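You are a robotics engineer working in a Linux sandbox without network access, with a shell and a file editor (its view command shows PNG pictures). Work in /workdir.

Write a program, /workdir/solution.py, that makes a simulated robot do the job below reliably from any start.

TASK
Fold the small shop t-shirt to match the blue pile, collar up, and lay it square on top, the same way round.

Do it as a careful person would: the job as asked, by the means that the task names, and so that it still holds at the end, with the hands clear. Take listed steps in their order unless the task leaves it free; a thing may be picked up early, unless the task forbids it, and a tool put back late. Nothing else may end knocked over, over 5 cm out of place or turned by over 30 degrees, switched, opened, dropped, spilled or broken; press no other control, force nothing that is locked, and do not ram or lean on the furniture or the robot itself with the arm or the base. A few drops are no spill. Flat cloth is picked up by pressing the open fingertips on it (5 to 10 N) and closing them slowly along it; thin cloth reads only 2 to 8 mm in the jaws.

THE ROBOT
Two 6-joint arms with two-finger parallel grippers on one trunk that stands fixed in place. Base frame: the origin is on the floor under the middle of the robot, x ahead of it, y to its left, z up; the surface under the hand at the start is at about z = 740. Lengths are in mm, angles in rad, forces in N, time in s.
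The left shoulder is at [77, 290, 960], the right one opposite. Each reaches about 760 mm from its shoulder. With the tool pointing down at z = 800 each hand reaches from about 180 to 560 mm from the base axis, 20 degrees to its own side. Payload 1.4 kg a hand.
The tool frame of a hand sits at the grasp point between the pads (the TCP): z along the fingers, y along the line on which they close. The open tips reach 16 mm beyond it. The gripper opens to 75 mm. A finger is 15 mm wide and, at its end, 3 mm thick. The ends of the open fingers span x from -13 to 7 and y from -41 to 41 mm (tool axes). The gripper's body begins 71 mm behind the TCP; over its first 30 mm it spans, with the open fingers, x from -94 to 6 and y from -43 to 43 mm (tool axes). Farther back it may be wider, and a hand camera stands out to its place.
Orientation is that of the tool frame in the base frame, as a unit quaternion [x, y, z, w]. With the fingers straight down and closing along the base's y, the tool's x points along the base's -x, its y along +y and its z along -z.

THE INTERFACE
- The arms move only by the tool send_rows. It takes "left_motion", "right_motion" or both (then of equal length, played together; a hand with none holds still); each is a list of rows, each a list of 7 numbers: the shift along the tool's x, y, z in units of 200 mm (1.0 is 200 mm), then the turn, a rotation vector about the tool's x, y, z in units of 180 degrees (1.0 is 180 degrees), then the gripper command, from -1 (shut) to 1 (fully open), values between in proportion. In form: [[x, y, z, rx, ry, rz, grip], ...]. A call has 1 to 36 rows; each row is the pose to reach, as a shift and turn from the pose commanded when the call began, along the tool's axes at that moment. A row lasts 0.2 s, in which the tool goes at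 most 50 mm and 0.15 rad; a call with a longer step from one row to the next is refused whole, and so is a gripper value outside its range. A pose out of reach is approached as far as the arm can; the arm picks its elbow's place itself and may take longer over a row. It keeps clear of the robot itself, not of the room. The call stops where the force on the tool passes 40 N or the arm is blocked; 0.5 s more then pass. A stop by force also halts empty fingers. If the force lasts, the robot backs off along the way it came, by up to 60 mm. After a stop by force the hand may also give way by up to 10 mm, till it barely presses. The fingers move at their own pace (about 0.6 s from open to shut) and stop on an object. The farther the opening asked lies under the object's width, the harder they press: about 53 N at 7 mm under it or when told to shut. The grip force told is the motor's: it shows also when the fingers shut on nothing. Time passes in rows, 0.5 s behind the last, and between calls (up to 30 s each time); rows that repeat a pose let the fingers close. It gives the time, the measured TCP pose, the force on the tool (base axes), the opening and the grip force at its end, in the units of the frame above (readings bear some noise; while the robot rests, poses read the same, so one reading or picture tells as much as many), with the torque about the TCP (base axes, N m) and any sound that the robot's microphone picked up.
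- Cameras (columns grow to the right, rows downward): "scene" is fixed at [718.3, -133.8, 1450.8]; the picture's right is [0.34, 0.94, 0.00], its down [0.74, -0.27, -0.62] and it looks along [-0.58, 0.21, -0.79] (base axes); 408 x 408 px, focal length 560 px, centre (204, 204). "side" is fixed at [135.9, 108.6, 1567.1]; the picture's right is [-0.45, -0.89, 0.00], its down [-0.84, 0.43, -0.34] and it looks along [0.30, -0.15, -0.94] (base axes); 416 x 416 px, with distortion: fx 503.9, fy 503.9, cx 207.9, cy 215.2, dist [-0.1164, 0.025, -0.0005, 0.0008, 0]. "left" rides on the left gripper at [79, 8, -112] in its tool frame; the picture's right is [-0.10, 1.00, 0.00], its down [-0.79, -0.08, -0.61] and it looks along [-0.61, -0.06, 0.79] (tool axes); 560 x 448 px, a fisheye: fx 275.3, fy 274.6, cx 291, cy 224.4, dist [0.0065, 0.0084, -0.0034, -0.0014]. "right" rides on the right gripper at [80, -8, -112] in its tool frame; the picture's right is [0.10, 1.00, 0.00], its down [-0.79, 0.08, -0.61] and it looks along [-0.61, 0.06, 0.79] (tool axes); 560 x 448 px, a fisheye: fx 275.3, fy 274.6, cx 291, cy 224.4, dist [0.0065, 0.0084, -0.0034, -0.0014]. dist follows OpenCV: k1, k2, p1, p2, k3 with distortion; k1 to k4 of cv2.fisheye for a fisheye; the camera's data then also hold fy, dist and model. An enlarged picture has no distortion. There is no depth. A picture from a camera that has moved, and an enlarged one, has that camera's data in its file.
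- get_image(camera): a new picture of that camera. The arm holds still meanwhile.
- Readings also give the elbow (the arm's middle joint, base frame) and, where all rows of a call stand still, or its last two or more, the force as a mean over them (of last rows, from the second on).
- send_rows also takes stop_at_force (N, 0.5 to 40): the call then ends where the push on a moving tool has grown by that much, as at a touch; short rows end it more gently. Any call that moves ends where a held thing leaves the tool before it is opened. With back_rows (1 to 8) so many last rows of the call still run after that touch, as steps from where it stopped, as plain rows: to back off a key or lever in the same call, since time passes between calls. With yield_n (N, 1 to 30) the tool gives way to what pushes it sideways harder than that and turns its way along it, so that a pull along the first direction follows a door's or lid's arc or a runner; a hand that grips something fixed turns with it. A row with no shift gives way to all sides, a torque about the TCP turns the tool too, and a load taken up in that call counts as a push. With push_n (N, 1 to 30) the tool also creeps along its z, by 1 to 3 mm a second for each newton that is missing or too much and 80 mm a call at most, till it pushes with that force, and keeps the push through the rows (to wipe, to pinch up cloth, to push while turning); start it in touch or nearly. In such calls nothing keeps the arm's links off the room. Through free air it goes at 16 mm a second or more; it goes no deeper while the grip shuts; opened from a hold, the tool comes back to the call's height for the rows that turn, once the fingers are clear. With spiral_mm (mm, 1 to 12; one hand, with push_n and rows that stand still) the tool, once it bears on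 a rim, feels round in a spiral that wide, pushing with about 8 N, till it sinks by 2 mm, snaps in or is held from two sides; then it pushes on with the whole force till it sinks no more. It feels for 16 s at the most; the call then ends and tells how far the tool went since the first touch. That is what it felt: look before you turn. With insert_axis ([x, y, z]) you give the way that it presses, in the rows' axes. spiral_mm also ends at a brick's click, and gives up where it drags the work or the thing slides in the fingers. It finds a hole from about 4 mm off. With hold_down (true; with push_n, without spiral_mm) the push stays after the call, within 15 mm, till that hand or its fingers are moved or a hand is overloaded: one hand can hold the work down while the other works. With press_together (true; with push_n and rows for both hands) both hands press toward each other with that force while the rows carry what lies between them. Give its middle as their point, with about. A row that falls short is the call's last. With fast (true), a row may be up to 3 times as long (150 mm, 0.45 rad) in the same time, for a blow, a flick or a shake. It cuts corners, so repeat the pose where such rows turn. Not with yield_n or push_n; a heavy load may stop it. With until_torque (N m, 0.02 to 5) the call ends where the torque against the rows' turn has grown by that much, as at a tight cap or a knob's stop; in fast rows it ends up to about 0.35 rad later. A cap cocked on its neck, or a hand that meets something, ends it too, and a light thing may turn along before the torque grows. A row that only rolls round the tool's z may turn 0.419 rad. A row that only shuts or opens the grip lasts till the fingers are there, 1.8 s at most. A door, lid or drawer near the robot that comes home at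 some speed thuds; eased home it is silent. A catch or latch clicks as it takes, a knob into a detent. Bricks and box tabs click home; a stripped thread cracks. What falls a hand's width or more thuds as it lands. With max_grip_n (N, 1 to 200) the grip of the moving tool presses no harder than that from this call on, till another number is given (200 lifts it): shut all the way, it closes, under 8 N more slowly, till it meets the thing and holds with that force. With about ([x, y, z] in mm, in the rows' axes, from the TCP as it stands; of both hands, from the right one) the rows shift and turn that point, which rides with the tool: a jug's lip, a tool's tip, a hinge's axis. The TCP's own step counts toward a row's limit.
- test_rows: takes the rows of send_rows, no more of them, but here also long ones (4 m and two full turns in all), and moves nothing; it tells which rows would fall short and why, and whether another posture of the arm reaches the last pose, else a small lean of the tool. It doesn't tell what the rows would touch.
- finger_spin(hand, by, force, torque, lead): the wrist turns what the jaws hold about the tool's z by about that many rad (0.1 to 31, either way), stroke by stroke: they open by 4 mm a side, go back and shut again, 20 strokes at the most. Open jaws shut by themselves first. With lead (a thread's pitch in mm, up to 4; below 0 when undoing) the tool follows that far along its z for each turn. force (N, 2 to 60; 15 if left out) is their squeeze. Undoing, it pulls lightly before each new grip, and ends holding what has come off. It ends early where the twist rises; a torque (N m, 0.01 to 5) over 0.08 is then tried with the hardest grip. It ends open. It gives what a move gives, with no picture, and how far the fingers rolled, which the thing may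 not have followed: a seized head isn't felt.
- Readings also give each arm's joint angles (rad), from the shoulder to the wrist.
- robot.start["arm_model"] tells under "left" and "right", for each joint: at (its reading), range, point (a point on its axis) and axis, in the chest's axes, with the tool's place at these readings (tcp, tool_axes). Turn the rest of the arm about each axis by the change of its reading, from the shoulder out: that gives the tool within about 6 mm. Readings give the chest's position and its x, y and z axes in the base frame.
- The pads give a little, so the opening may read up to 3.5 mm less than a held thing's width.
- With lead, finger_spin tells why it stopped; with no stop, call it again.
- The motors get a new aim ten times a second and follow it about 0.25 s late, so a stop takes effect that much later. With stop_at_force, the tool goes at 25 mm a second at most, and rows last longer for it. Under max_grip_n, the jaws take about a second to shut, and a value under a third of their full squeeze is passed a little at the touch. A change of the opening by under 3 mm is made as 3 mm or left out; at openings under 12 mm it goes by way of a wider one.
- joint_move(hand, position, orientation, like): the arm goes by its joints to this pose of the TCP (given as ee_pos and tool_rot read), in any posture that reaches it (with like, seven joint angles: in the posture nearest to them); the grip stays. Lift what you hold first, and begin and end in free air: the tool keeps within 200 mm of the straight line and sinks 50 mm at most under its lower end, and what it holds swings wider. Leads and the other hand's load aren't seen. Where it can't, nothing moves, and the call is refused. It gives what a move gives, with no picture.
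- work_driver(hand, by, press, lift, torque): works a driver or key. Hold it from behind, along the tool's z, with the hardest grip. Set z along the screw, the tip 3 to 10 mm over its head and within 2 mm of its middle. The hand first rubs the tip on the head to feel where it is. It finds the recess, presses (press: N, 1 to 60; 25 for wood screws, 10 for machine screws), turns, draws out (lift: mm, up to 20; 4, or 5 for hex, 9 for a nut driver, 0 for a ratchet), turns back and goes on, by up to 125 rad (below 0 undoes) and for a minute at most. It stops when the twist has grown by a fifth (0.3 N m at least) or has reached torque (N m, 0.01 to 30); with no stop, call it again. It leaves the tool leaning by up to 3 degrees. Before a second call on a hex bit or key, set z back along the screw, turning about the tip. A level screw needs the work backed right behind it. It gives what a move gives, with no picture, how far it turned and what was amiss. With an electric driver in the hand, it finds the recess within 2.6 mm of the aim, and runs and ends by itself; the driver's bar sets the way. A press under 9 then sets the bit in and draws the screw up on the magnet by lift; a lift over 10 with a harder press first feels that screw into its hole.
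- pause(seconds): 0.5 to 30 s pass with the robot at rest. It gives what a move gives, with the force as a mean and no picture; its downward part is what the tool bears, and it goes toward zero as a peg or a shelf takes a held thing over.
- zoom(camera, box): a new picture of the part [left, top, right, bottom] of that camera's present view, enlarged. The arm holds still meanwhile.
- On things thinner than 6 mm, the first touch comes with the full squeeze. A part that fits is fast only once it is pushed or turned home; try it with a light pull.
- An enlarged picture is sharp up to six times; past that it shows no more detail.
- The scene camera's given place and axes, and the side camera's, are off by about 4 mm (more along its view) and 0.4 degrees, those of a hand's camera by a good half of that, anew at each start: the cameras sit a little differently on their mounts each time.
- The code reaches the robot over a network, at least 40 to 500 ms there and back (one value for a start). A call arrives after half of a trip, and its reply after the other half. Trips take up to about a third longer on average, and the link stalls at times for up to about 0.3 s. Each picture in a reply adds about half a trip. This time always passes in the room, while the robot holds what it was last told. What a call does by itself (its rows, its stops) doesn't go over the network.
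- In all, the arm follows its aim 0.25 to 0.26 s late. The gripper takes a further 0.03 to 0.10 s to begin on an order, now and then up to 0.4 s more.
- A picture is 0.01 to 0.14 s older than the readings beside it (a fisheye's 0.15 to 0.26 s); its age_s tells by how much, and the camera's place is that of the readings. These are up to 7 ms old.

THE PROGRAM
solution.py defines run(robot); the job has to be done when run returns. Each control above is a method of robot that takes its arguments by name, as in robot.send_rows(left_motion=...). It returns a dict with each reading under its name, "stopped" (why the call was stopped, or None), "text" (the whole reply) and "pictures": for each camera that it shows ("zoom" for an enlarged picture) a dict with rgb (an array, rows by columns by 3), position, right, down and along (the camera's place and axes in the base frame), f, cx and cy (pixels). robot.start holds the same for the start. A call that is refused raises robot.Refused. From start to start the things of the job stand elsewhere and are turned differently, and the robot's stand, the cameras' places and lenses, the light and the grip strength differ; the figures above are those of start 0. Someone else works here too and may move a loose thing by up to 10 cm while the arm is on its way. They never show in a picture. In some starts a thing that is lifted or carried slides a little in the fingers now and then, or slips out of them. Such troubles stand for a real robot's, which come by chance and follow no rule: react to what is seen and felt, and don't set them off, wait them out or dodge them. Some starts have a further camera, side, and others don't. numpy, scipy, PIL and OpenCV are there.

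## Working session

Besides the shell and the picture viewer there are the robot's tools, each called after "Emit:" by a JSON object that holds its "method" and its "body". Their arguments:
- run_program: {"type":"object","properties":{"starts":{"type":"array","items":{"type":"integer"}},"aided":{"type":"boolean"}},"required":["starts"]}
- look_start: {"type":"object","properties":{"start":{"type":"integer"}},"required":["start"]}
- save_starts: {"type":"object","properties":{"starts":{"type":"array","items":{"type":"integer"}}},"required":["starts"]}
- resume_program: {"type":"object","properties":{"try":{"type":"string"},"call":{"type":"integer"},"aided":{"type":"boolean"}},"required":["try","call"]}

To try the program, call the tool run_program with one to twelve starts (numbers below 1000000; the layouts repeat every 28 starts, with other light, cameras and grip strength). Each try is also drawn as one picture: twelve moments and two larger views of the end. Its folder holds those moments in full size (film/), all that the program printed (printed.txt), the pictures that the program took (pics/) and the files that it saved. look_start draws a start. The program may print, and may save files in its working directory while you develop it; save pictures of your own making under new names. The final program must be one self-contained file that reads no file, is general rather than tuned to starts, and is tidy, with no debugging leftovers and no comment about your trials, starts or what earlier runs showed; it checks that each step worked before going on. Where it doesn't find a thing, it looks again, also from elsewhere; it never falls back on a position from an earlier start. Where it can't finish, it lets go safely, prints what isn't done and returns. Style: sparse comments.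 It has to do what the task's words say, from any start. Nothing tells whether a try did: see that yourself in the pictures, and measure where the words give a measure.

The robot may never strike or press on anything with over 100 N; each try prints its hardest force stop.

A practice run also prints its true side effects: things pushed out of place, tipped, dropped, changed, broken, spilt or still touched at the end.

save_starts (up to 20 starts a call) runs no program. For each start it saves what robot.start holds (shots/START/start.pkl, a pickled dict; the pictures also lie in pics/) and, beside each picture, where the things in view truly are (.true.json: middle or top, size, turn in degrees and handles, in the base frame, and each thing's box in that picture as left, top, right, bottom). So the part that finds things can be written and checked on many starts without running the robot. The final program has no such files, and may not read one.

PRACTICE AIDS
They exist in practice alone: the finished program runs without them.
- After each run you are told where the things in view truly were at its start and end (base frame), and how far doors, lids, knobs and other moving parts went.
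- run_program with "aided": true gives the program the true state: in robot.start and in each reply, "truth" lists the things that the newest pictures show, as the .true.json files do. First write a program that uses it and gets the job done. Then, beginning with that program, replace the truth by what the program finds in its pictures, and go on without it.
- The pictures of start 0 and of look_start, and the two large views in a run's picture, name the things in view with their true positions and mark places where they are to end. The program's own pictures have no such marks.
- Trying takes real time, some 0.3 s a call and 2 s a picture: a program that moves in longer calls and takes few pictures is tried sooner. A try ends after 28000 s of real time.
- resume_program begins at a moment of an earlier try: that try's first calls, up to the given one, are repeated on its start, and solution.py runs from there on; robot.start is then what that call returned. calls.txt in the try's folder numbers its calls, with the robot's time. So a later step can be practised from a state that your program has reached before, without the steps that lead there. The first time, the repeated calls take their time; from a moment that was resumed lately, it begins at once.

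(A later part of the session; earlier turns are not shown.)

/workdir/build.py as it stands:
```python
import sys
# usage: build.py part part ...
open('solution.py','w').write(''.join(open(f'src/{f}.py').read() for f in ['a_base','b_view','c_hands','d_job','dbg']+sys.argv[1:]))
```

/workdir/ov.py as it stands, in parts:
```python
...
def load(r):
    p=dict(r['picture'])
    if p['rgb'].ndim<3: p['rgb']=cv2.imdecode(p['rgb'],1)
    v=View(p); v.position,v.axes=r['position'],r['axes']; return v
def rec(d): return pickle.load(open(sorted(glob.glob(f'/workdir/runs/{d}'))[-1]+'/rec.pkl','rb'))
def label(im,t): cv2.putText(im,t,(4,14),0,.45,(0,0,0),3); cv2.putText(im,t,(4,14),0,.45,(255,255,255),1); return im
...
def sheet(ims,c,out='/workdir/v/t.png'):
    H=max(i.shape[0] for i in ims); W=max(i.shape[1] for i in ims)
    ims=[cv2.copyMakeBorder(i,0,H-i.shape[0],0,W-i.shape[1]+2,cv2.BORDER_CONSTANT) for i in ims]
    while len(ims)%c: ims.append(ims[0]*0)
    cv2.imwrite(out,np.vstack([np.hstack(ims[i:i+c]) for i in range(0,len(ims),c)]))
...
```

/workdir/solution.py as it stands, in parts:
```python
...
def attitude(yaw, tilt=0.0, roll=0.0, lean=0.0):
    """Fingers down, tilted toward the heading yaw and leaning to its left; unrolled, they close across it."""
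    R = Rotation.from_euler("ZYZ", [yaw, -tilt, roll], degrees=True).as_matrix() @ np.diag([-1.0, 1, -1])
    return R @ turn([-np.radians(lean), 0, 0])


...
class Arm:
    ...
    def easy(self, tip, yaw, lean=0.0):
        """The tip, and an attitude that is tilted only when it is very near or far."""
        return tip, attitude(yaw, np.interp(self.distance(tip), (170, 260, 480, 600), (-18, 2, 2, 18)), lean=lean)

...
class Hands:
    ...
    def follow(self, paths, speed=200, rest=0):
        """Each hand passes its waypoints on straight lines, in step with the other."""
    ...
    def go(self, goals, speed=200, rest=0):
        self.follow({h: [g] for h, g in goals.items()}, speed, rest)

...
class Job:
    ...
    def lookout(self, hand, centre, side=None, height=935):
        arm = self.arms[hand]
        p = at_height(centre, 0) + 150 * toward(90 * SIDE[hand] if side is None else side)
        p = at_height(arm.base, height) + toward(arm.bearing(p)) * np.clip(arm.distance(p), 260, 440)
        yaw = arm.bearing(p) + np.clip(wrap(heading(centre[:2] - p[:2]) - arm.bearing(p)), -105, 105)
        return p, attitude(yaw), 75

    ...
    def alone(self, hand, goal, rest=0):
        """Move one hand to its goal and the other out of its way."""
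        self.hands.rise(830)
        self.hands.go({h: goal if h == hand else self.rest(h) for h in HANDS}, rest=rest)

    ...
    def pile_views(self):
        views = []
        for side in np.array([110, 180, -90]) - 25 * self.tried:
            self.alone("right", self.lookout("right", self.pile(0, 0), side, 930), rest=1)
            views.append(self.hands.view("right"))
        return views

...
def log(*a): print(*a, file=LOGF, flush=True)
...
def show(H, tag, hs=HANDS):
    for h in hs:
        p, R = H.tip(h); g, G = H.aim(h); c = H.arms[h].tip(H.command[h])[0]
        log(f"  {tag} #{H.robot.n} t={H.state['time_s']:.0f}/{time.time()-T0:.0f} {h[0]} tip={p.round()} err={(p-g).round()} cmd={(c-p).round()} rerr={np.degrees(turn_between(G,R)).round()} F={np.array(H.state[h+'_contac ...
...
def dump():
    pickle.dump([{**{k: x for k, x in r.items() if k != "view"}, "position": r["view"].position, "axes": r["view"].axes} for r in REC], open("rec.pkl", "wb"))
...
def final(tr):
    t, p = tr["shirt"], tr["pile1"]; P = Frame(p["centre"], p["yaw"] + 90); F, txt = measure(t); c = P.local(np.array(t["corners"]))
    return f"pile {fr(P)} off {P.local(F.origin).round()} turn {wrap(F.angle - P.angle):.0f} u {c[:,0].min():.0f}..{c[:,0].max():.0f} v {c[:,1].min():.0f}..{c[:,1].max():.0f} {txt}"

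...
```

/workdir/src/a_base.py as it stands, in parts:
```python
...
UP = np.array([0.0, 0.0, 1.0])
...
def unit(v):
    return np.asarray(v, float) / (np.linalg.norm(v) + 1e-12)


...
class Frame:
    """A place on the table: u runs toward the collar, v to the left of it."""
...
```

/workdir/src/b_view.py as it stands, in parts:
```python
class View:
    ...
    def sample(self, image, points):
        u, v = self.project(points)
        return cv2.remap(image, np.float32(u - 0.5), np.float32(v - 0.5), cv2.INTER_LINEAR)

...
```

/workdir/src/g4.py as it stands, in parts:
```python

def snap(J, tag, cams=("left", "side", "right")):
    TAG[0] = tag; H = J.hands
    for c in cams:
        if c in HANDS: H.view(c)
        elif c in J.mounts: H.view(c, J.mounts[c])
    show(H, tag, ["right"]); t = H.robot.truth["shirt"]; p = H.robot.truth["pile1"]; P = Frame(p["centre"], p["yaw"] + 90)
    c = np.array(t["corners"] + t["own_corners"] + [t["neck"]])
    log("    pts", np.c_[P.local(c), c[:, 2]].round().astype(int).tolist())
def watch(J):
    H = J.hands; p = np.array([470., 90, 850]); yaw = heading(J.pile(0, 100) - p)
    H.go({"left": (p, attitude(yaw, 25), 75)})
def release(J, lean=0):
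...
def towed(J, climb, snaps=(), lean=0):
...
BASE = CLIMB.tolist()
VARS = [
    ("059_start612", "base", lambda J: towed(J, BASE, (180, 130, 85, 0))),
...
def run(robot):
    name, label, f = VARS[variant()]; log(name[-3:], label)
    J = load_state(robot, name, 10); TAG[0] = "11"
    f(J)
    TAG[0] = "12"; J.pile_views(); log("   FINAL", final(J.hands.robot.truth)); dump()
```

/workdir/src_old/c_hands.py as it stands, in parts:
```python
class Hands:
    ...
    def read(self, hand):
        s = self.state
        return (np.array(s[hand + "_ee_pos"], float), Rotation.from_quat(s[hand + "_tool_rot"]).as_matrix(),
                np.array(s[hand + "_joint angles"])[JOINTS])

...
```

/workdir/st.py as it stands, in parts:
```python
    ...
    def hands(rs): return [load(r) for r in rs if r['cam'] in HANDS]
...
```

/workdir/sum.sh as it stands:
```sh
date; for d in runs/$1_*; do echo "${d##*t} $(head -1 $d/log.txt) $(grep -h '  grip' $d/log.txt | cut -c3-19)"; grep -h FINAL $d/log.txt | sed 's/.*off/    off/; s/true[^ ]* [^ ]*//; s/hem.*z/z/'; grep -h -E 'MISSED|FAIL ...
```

```bash
cd /workdir && cat > sv.py <<'E'
# sv.py RUN...: rectified snapshots of a transfer (side and left cameras) and the end
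from ov import *
ims=[]
def persp(v,target,f,W=300,H=240):
    z=unit(target-v.position); x=unit(np.cross(z,UP)); y=np.cross(z,x); d=np.linalg.norm(target-v.position)
    a,b=np.meshgrid(np.arange(W)-W/2,np.arange(H)-H/2); P=target+(a[...,None]*x+b[...,None]*y)*f
    im=v.sample(v.picture['rgb'],P); g=np.median(v.picture['rgb'][v.blue>0],0) if v.blue.any() else np.array([60,90,130])
    return np.uint8(np.clip(im*(np.array([65,100,150])/g),0,255))[:,:,::-1].copy()
cams=sys.argv[1].split(',')
for d in sys.argv[2:]:
    R=rec(d+'_*'); p=R[-1]['truth']['pile1']; F=Frame(p['centre'],p['yaw']+90)
    for cam in cams:
        rs=[r for r in R if r['tag'][0]=='b' and r['cam']==cam] if cam!='end' else [r for r in R if r['tag']=='12']
        row=[label(persp(load(r),F(0,0 if cam=='end' else 50,800),1.1 if cam=='end' else 1.4),f"{d} {r['tag']} {r['cam']}") for r in rs]
        ims+=row+[np.zeros((240,300,3),np.uint8)]*((3 if cam=='end' else 4)-len(row))
sheet(ims,3 if cams==['end'] and len(sys.argv)<5 else 6 if cams==['end'] else 7 if 'end' in cams else 4)
E
python3 sv.py left,end 061 062 063 && cp v/t.png v/a.png && python3 sv.py side,right 061 063
```

```text
(no output)
```

View /workdir/v/a.png

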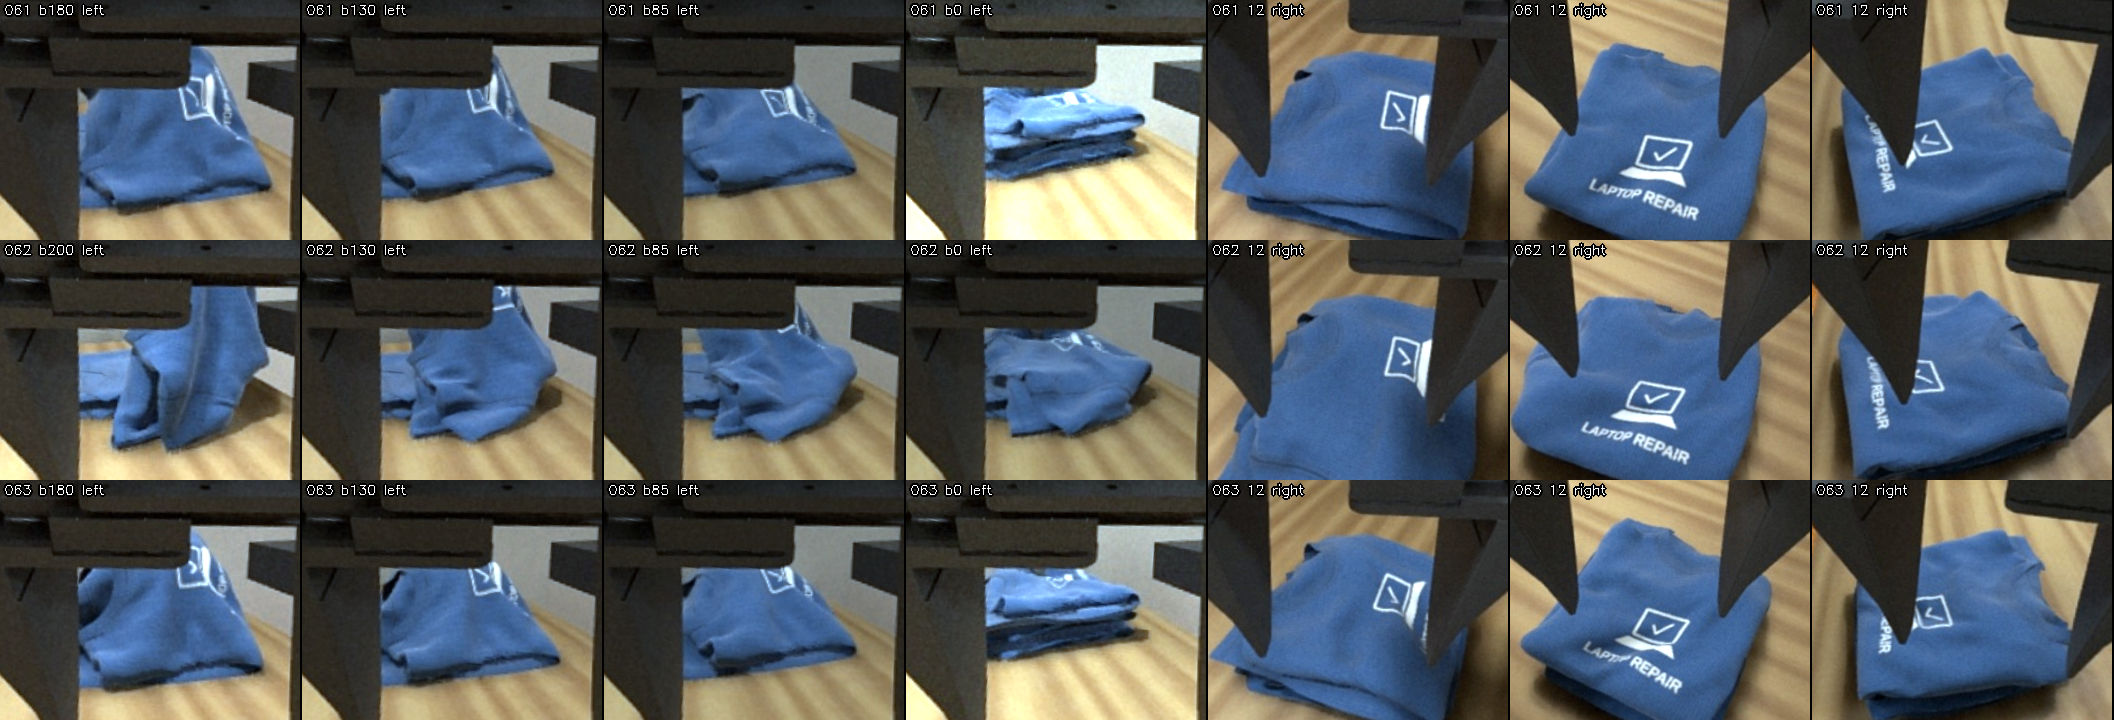

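View /workdir/v/t.png

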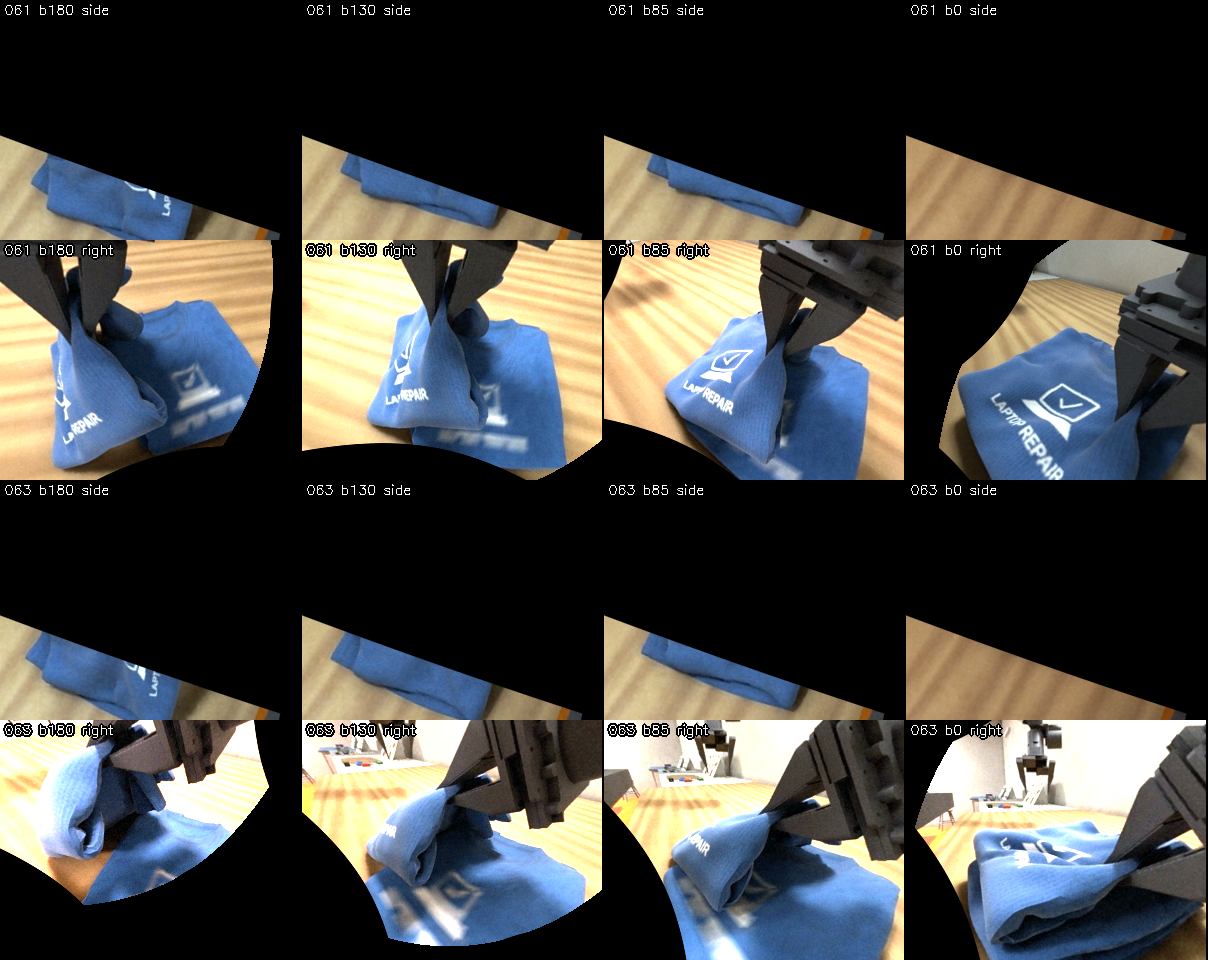

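```bash
cd /workdir && python3 - <<'E'
s=open('src/g4.py').read()
s=s.replace('''50)),
]''','''50)),
    ("059_start612", "840", lambda J: towed(J, L1, (130,))),
    ("059_start612", "820", lambda J: towed(J, L2, (130,))),
    ("059_start595", "base", lambda J: towed(J, BASE, (180, 130, 85, 0))),
    ("059_start595", "840", lambda J: towed(J, L1, (180, 130, 85, 0))),
    ("059_start595", "820", lambda J: towed(J, L2, (130,))),
]''').replace("VARS = [","""L1 = [(0,800,5),(12,815,5),(45,825,5),(85,830,5),(130,835,5),(180,840,5),(215,840,5),(250,835,10),(330,790,25)]
L2 = [(0,800,5),(12,808,5),(45,812,5),(85,815,5),(130,818,5),(180,820,0),(215,820,0),(250,815,5),(330,785,20)]
VARS = [""").replace("attitude(yaw, 25), 75","attitude(yaw, 45), 75").replace('cams=("left", "side", "right")','cams=("left", "right")')
open('src/g4.py','w').write(s)
E
python3 build.py g4 && python3 -m py_compile solution.py
```

```text
(no output)
```

Emit:
{"method": "resume_program", "body": {"try": "059_start612", "call": 224, "aided": true}}

```text
start 612: the program ran to its end; ended at 383 s after 39 calls; force stops 0; side effects: none; picture: runs/064_start612/film.png
truly, at the start (base frame, mm): small shop t-shirt middle [500.0, 54.0, 742.0], its own corners (two of the hem, then the upper outer ends) [[264.0, -158.0, 742.0], [220.0, 204.0, 743.0], [592.0, 342.0, 743.0], [659.0, -203.0, 743.0]], the middle of its top edge [722.0, 82.0, 742.0], 100% lying open; folded blue t-shirt middle [373.0, -378.0, 771.0], turned -81.0 degrees; folded blue t-shirt middle [384.0, -366.0, 750.0], turned -83.0 degrees
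truly, at the end (base frame, mm): small shop t-shirt middle [355.0, -373.0, 795.0], its own corners (two of the hem, then the upper outer ends) [[463.0, -322.0, 795.0], [452.0, -371.0, 788.0], [386.0, -397.0, 794.0], [370.0, -379.0, 803.0]], the middle of its top edge [464.0, -363.0, 794.0], 26% lying open; folded blue t-shirt middle [373.0, -382.0, 771.0], turned -80.0 degrees; folded blue t-shirt middle [384.0, -366.0, 750.0], turned -83.0 degrees
```

Emit:
{"method": "resume_program", "body": {"try": "059_start612", "call": 224, "aided": true}}

```text
start 612: the program ran to its end; ended at 388 s after 40 calls; force stops 0; side effects: none; picture: runs/065_start612/film.png
truly, at the start (base frame, mm): small shop t-shirt middle [500.0, 54.0, 742.0], its own corners (two of the hem, then the upper outer ends) [[264.0, -158.0, 742.0], [220.0, 204.0, 743.0], [592.0, 342.0, 743.0], [659.0, -203.0, 743.0]], the middle of its top edge [722.0, 82.0, 742.0], 100% lying open; folded blue t-shirt middle [373.0, -378.0, 771.0], turned -81.0 degrees; folded blue t-shirt middle [384.0, -366.0, 750.0], turned -83.0 degrees
truly, at the end (base frame, mm): small shop t-shirt middle [356.0, -383.0, 795.0], its own corners (two of the hem, then the upper outer ends) [[466.0, -341.0, 794.0], [453.0, -380.0, 783.0], [386.0, -406.0, 793.0], [362.0, -387.0, 805.0]], the middle of its top edge [466.0, -369.0, 796.0], 25% lying open; folded blue t-shirt middle [373.0, -381.0, 771.0], turned -80.0 degrees; folded blue t-shirt middle [384.0, -366.0, 750.0], turned -83.0 degrees
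```

Emit:
{"method": "resume_program", "body": {"try": "059_start595", "call": 224, "aided": true}}

```text
start 595: the program ran to its end; ended at 387 s after 43 calls; force stops 0; side effects: none; picture: runs/066_start595/film.png
truly, at the start (base frame, mm): small shop t-shirt middle [520.0, 143.0, 742.0], its own corners (two of the hem, then the upper outer ends) [[287.0, -73.0, 742.0], [238.0, 289.0, 743.0], [608.0, 432.0, 743.0], [683.0, -111.0, 743.0]], the middle of its top edge [742.0, 174.0, 742.0], 100% lying open
truly, at the end (base frame, mm): small shop t-shirt middle [543.0, -399.0, 794.0], its own corners (two of the hem, then the upper outer ends) [[656.0, -344.0, 792.0], [650.0, -444.0, 784.0], [573.0, -358.0, 795.0], [569.0, -426.0, 791.0]], the middle of its top edge [651.0, -383.0, 792.0], 27% lying open; folded blue t-shirt middle [553.0, -400.0, 771.0], turned -82.0 degrees; folded blue t-shirt middle [565.0, -389.0, 750.0], turned -85.0 degrees
```

Emit:
{"method": "resume_program", "body": {"try": "059_start595", "call": 224, "aided": true}}

```text
start 595: the program ran to its end; ended at 395 s after 46 calls; force stops 0; side effects: none; picture: runs/067_start595/film.png
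truly, at the start (base frame, mm): small shop t-shirt middle [520.0, 143.0, 742.0], its own corners (two of the hem, then the upper outer ends) [[287.0, -73.0, 742.0], [238.0, 289.0, 743.0], [608.0, 432.0, 743.0], [683.0, -111.0, 743.0]], the middle of its top edge [742.0, 174.0, 742.0], 100% lying open
truly, at the end (base frame, mm): small shop t-shirt middle [541.0, -404.0, 794.0], its own corners (two of the hem, then the upper outer ends) [[650.0, -340.0, 792.0], [628.0, -427.0, 783.0], [567.0, -362.0, 795.0], [569.0, -431.0, 791.0]], the middle of its top edge [646.0, -381.0, 791.0], 27% lying open; folded blue t-shirt middle [553.0, -400.0, 771.0], turned -82.0 degrees; folded blue t-shirt middle [565.0, -389.0, 750.0], turned -85.0 degrees
```

Emit:
{"method": "resume_program", "body": {"try": "059_start595", "call": 224, "aided": true}}

```text
start 595: the program ran to its end; ended at 392 s after 38 calls; force stops 0; side effects: none; picture: runs/068_start595/film.png
truly, at the start (base frame, mm): small shop t-shirt middle [520.0, 143.0, 742.0], its own corners (two of the hem, then the upper outer ends) [[287.0, -73.0, 742.0], [238.0, 289.0, 743.0], [608.0, 432.0, 743.0], [683.0, -111.0, 743.0]], the middle of its top edge [742.0, 174.0, 742.0], 100% lying open
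truly, at the end (base frame, mm): small shop t-shirt middle [540.0, -400.0, 793.0], its own corners (two of the hem, then the upper outer ends) [[649.0, -336.0, 792.0], [644.0, -424.0, 784.0], [564.0, -358.0, 796.0], [567.0, -428.0, 791.0]], the middle of its top edge [647.0, -377.0, 795.0], 26% lying open; folded blue t-shirt middle [561.0, -416.0, 771.0], turned -78.0 degrees; folded blue t-shirt middle [566.0, -391.0, 750.0], turned -84.0 degrees
```

```bash
cd /workdir; for r in 064 065 066 067 068; do grep -E "^[0-9]|grip|pts|FINAL|MISS" runs/${r}_*/log.txt | cut -c1-200; done; python3 sv.py end 061 066 064 067 065 068; cp v/t.png v/a.png; python3 sv.py left,right 066 067
```

```text
612 840
  grip [-23. -61.] size [233.5 202.1] before true (400,42)@3.2 size 217x196 neck [101.   8.] hem [102.  24. 114. -19.] z 753 top 782
    pts [[-92, 204, 747], [-83, 23, 816], [97, 23, 818], [135, 190, 742], [121, 126, 769], [101, 95, 791], [31, 89, 805], [13, 113, 795], [114, 104, 794]]
   FINAL pile (373,-382)@10.0 off [-8. 16.] turn -0 u -118..109 v -87..119 true (362,-367)@9.8 size 215x200 neck [101. -13.] hem [107.  27.  88. -19.] z 795 top 821
612 820
  grip [-18. -62.] size [233.9 202.4] before true (399,42)@3.3 size 219x193 neck [102.   8.] hem [102.  24. 115. -19.] z 753 top 781
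    pts [[-97, 209, 747], [-112, 36, 812], [86, 22, 812], [128, 178, 742], [111, 123, 780], [92, 91, 783], [19, 86, 797], [-3, 111, 798], [105, 106, 794]]
   FINAL pile (373,-381)@10.0 off [-11.   7.] turn -1 u -124..104 v -90..106 true (361,-376)@9.2 size 217x194 neck [105. -10.] hem [109.  18.  90. -19.] z 795 top 819
595 base
  grip [  4. -66.] size [228.8 215.1] before true (434,18)@6.4 size 221x206 neck [107.  19.] hem [112.  46. 115. -44.] z 752 top 780
    pts [[-139, 205, 755], [-95, 34, 839], [82, 80, 838], [94, 184, 742], [83, 131, 767], [49, 66, 835], [1, 150, 778], [-14, 121, 840], [68, 112, 797]]
    pts [[-142, 181, 756], [-101, -2, 814], [57, 13, 841], [91, 176, 743], [86, 124, 765], [59, 41, 815], [0, 125, 769], [-13, 82, 821], [75, 105, 795]]
    pts [[-133, 156, 756], [-103, -35, 797], [60, -30, 827], [98, 153, 742], [95, 113, 789], [73, 1, 804], [10, 109, 789], [0, 44, 815], [87, 78, 800]]
    pts [[-114, 107, 802], [-118, -90, 787], [71, -101, 792], [114, 104, 786], [110, 41, 793], [90, -61, 784], [26, 39, 795], [12, -29, 790], [100, 6, 792]]
   FINAL pile (553,-400)@8.0 off [-7.  7.] turn -1 u -118..114 v -94..107 true (545,-394)@7.0 size 219x197 neck [107.  -2.] hem [116.  36.  98. -63.] z 794 top 831
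595 840
  grip [  3. -68.] size [228.8 215. ] before true (435,19)@6.4 size 221x205 neck [106.  18.] hem [111.  45. 114. -43.] z 751 top 777
    pts [[-145, 229, 759], [-107, 47, 811], [92, 103, 799], [88, 240, 743], [83, 176, 751], [56, 99, 784], [0, 179, 760], [-9, 125, 804], [74, 146, 767]]
    pts [[-139, 190, 759], [-108, 11, 804], [81, 38, 837], [92, 204, 743], [91, 143, 754], [58, 72, 783], [6, 142, 763], [-2, 84, 803], [84, 117, 778]]
    pts [[-137, 164, 757], [-115, -25, 795], [79, -4, 834], [94, 159, 743], [88, 117, 780], [57, 30, 783], [3, 113, 786], [-6, 46, 806], [82, 85, 795]]
    pts [[-125, 96, 803], [-113, -96, 788], [92, -82, 822], [101, 114, 789], [103, 49, 793], [70, -35, 783], [17, 38, 796], [9, -31, 791], [94, 11, 792]]
   FINAL pile (553,-400)@8.0 off [-11.   3.] turn 3 u -125..102 v -99..112 true (542,-399)@11.5 size 218x198 neck [105.  -3.] hem [118.  36.  79. -45.] z 794 top 818
595 820
  grip [ -1. -70.] size [228.8 215. ] before true (435,20)@6.6 size 222x204 neck [106.  18.] hem [111.  44. 113. -44.] z 751 top 777
    pts [[-135, 199, 760], [-115, 22, 793], [90, 48, 819], [97, 215, 744], [94, 152, 754], [77, 89, 784], [8, 151, 763], [2, 89, 794], [88, 129, 775]]
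   FINAL pile (561,-416)@12.0 off [-14.  25.] turn -3 u -126..105 v -78..122 true (542,-395)@9.4 size 217x191 neck [106.   0.] hem [115.  40.  96. -46.] z 793 top 816
```

View /workdir/v/a.png

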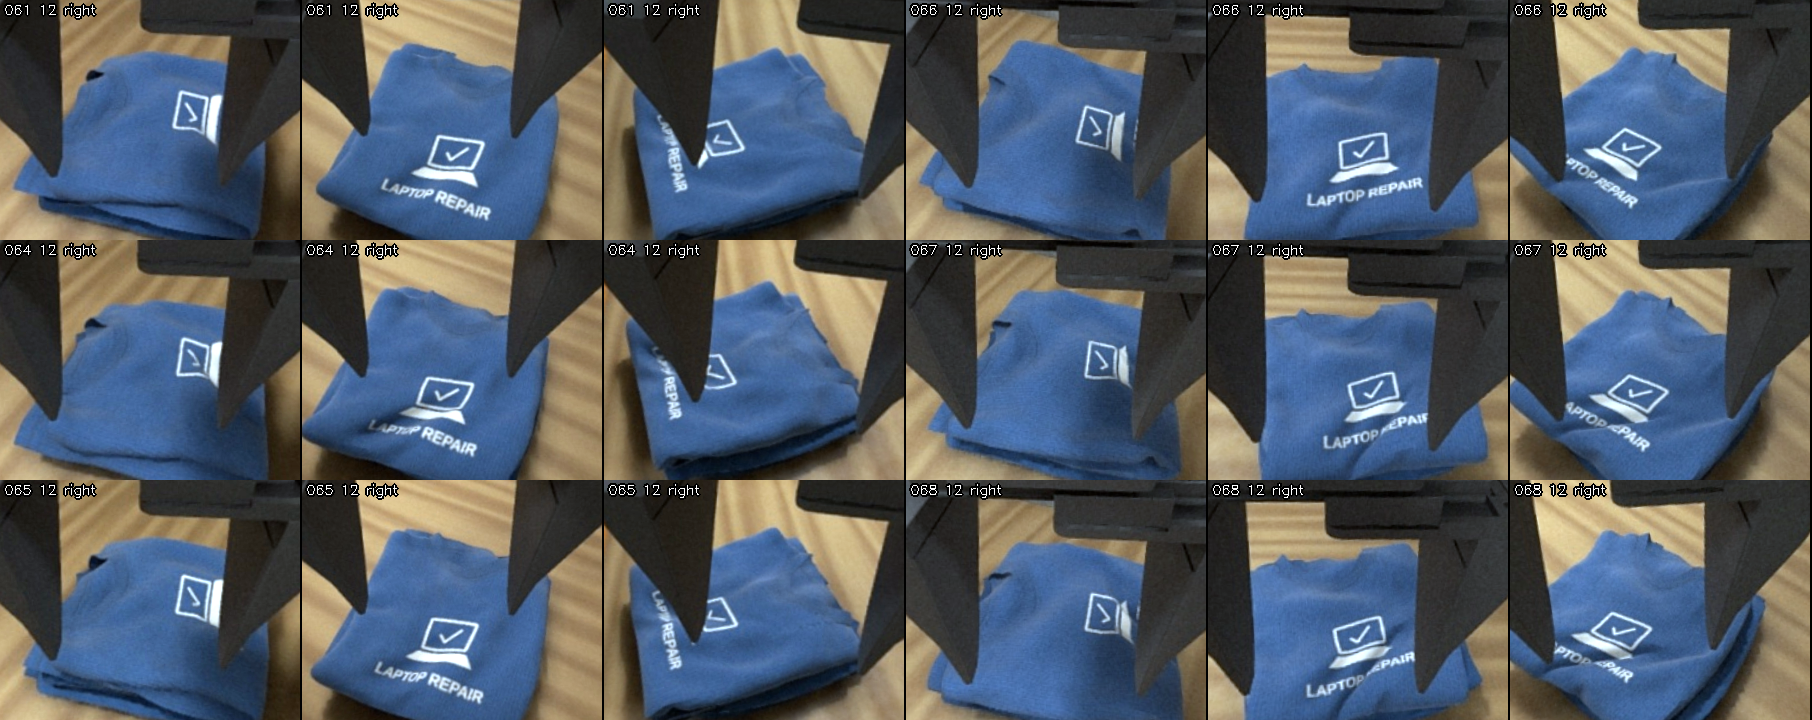

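View /workdir/v/t.png

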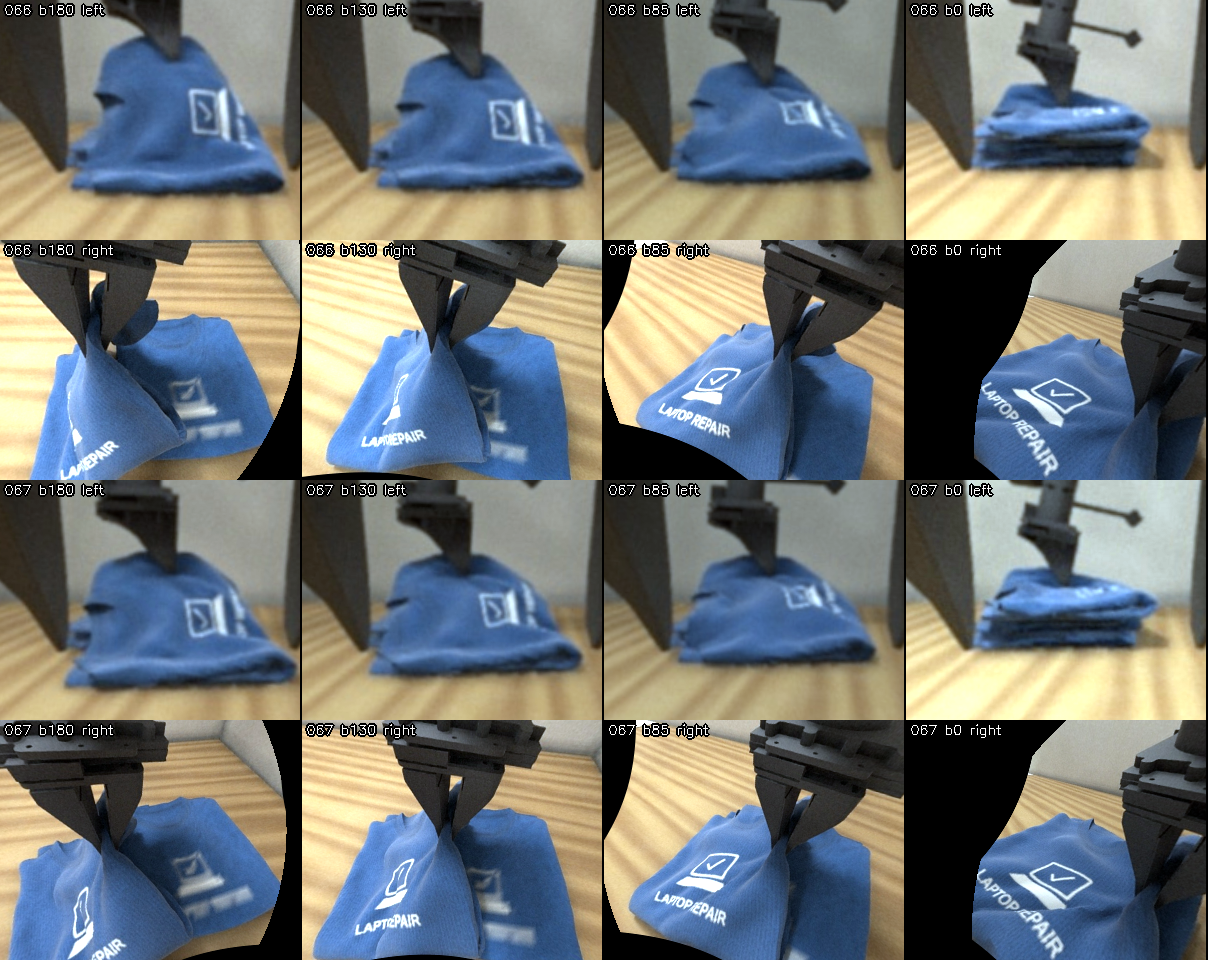

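```bash
cd /workdir && python3 - <<'E'
s=open('src/g4.py').read()
s=s.replace('''L2, (130,))),
]''','''L2, (130,))),
    ("059_start595", "M1", lambda J: towed(J, M1)),
    ("059_start595", "M2", lambda J: towed(J, M2)),
    ("059_start612", "M1", lambda J: towed(J, M1)),
    ("059_start612", "M2", lambda J: towed(J, M2)),
]''').replace("VARS = [","""M1 = [(0,800,5),(12,826,8),(45,848,10),(85,865,12),(130,878,12),(180,882,12),(215,872,15),(250,865,22),(330,800,30)]
M2 = [(0,800,5),(15,835,8),(45,865,10),(85,885,12),(130,895,12),(180,890,12),(215,875,15),(250,865,22),(330,800,30)]
def pat(J, spots):
    H, P = J.hands, J.pile; arm = J.arms["right"]
    for u, v in spots:
        H.follow({"right": [(*arm.easy(P(u, v, z), P.angle), 0) for z in (850, 800)]}, 120, rest=1); show(H, "pat", ["right"])
        H.go({"right": arm.easy(P(u, v, 850), P.angle)})
VARS = [""").replace('''truth)); dump()''','''truth))
    J.alone("right", J.lookout("right", J.pile(0, 0), 180, 930)); pat(J, [(70, -80), (10, -85), (-60, -80)])
    TAG[0] = "13"; J.pile_views(); log("   FINAL", final(J.hands.robot.truth)); dump()''')
open('src/g4.py','w').write(s)
s=open('sv.py').read()
s=s.replace("if r['tag']=='12']","if r['tag'] in ('12','13')]")
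open('sv.py','w').write(s)
E
python3 build.py g4 && python3 -m py_compile solution.py
```

```text
(no output)
```

Emit:
{"method": "resume_program", "body": {"try": "059_start595", "call": 224, "aided": true}}

```text
start 595: the program ran to its end; ended at 410 s after 49 calls; force stops 0; side effects: none; picture: runs/069_start595/film.png
truly, at the start (base frame, mm): small shop t-shirt middle [520.0, 143.0, 742.0], its own corners (two of the hem, then the upper outer ends) [[287.0, -73.0, 742.0], [238.0, 289.0, 743.0], [608.0, 432.0, 743.0], [683.0, -111.0, 743.0]], the middle of its top edge [742.0, 174.0, 742.0], 100% lying open
truly, at the end (base frame, mm): small shop t-shirt middle [544.0, -401.0, 794.0], its own corners (two of the hem, then the upper outer ends) [[658.0, -345.0, 792.0], [652.0, -447.0, 784.0], [574.0, -360.0, 795.0], [569.0, -428.0, 790.0]], the middle of its top edge [651.0, -386.0, 796.0], 27% lying open; folded blue t-shirt middle [553.0, -400.0, 771.0], turned -82.0 degrees; folded blue t-shirt middle [565.0, -389.0, 750.0], turned -85.0 degrees
```

Emit:
{"method": "resume_program", "body": {"try": "059_start595", "call": 224, "aided": true}}

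```text
start 595: the program ran to its end; ended at 410 s after 49 calls; force stops 0; side effects: none; picture: runs/070_start595/film.png
truly, at the start (base frame, mm): small shop t-shirt middle [520.0, 143.0, 742.0], its own corners (two of the hem, then the upper outer ends) [[287.0, -73.0, 742.0], [238.0, 289.0, 743.0], [608.0, 432.0, 743.0], [683.0, -111.0, 743.0]], the middle of its top edge [742.0, 174.0, 742.0], 100% lying open
truly, at the end (base frame, mm): small shop t-shirt middle [543.0, -399.0, 794.0], its own corners (two of the hem, then the upper outer ends) [[655.0, -341.0, 792.0], [656.0, -450.0, 788.0], [573.0, -358.0, 793.0], [567.0, -426.0, 790.0]], the middle of its top edge [647.0, -384.0, 789.0], 27% lying open; folded blue t-shirt middle [553.0, -400.0, 771.0], turned -82.0 degrees; folded blue t-shirt middle [565.0, -389.0, 750.0], turned -85.0 degrees
```

Emit:
{"method": "resume_program", "body": {"try": "059_start612", "call": 224, "aided": true}}

```text
start 612: the program ran to its end; ended at 406 s after 50 calls; force stops 0; side effects: none; picture: runs/071_start612/film.png
truly, at the start (base frame, mm): small shop t-shirt middle [500.0, 54.0, 742.0], its own corners (two of the hem, then the upper outer ends) [[264.0, -158.0, 742.0], [220.0, 204.0, 743.0], [592.0, 342.0, 743.0], [659.0, -203.0, 743.0]], the middle of its top edge [722.0, 82.0, 742.0], 100% lying open; folded blue t-shirt middle [373.0, -378.0, 771.0], turned -81.0 degrees; folded blue t-shirt middle [384.0, -366.0, 750.0], turned -83.0 degrees
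truly, at the end (base frame, mm): small shop t-shirt middle [361.0, -391.0, 795.0], its own corners (two of the hem, then the upper outer ends) [[474.0, -319.0, 794.0], [462.0, -398.0, 785.0], [393.0, -412.0, 795.0], [378.0, -390.0, 802.0]], the middle of its top edge [468.0, -374.0, 796.0], 27% lying open; folded blue t-shirt middle [373.0, -378.0, 771.0], turned -81.0 degrees; folded blue t-shirt middle [384.0, -366.0, 750.0], turned -83.0 degrees
```

Emit:
{"method": "resume_program", "body": {"try": "059_start612", "call": 224, "aided": true}}

```text
start 612: the program ran to its end; ended at 406 s after 50 calls; force stops 0; side effects: none; picture: runs/072_start612/film.png
truly, at the start (base frame, mm): small shop t-shirt middle [500.0, 54.0, 742.0], its own corners (two of the hem, then the upper outer ends) [[264.0, -158.0, 742.0], [220.0, 204.0, 743.0], [592.0, 342.0, 743.0], [659.0, -203.0, 743.0]], the middle of its top edge [722.0, 82.0, 742.0], 100% lying open; folded blue t-shirt middle [373.0, -378.0, 771.0], turned -81.0 degrees; folded blue t-shirt middle [384.0, -366.0, 750.0], turned -83.0 degrees
truly, at the end (base frame, mm): small shop t-shirt middle [364.0, -386.0, 796.0], its own corners (two of the hem, then the upper outer ends) [[478.0, -319.0, 789.0], [451.0, -391.0, 783.0], [395.0, -410.0, 794.0], [383.0, -386.0, 801.0]], the middle of its top edge [471.0, -379.0, 796.0], 26% lying open; folded blue t-shirt middle [373.0, -378.0, 771.0], turned -81.0 degrees; folded blue t-shirt middle [384.0, -366.0, 750.0], turned -83.0 degrees
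```

```bash
cd /workdir; for r in 069 070 071 072; do grep -E "^[0-9]|FINAL|MISS" runs/${r}_*/log.txt | sed 's/pile.*off/off/; s/true[^ ]* [^ ]*//'| cut -c1-200; grep creep runs/${r}_*/log.txt | tr -s ' ' | tr '\n' ' '; echo; grep "pat" runs/${r}_*/log.txt | cut -c1-120 | head -1; done; python3 sv.py end 069 070 071 072
```

```text
595 M1
   FINAL off [-8.  5.] turn -1 u -119..112 v -99..105  size 216x199 neck [107.  -3.] hem [119.  37. 101. -64.] z 794 top 829
   FINAL off [-7.  5.] turn -1 u -119..112 v -99..105  size 218x199 neck [106.  -3.] hem [118.  37. 100. -64.] z 794 top 824
 creep [-2. 3. -1.]   creep [-0. 0. -0.]   creep [-5. 0. 2.]   creep [-1. -1. 4.]   creep [2. 3. 2.]   creep [-4. 2. -6.]   creep [0. 2. 2.]  
  pat #38 t=391/232 r tip=[ 615. -474.  812.] err=[-0.  3. 12.] cmd=[  0.  -3. -12.] rerr=[-0. -0. -0.] F=[-3.  1.  1.] 
595 M2
   FINAL off [-7.  7.] turn 1 u -117..111 v -94..109  size 216x200 neck [102.  -6.] hem [116.  37. 101. -71.] z 794 top 830
   FINAL off [-6.  7.] turn 1 u -118..111 v -93..109  size 217x200 neck [102.  -5.] hem [116.  36. 101. -72.] z 794 top 825
 creep [0. 4. 0.]   creep [ 1. -1. 0.]   creep [-8. -0. -6.]   creep [-2. -2. 3.]   creep [ 4. 1. 11.]   creep [-0. 3. -1.]   creep [-1. 5. -0.]  
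  pat #38 t=391/255 r tip=[ 611. -474.  807.] err=[-4.  3.  7.] cmd=[ 4. -3. -7.] rerr=[-0.  1. -0.] F=[-10.   4.   0.] 
612 M1
   FINAL off [-8. -3.] turn 4 u -120..102 v -110..109  size 217x203 neck [101. -15.] hem [120.  37.  90. -37.] z 795 top 817
   FINAL off [-8. -3.] turn 4 u -120..102 v -110..109  size 217x203 neck [101. -15.] hem [120.  37.  90. -37.] z 795 top 817
 creep [-1. 3. 1.]   creep [-0. -2. -0.]   creep [ 1. -1. 6.]   creep [-3. -1. 5.]   creep [-2. 5. 1.]   creep [ 1. -1. 2.]   creep [ 8. -4. 7.]  
  pat #39 t=386/191 r tip=[ 445. -456.  809.] err=[ 2. -4.  9.] cmd=[-2.  4. -9.] rerr=[-1. -1.  0.] F=[-1. -0.  2.] w=0
612 M2
   FINAL off [-4.  1.] turn 2 u -114..111 v -100..106  size 218x199 neck [100. -20.] hem [119.  37.  79. -28.] z 796 top 823
   FINAL off [-5.  0.] turn 2 u -114..111 v -101..106  size 218x200 neck [101. -20.] hem [119.  37.  79. -28.] z 796 top 823
 creep [-1. 4. 1.]   creep [-1. -2. -1.]   creep [ 1. -2. 4.]   creep [-1. -1. 7.]   creep [-4. 5. 1.]   creep [0. 1. 1.]   creep [ 8. -2. 7.]  
  pat #39 t=386/173 r tip=[ 445. -456.  810.] err=[ 2. -5. 10.] cmd=[ -2.   5. -10.] rerr=[-1. -1.  0.] F=[-1. -0.  2.] 
```

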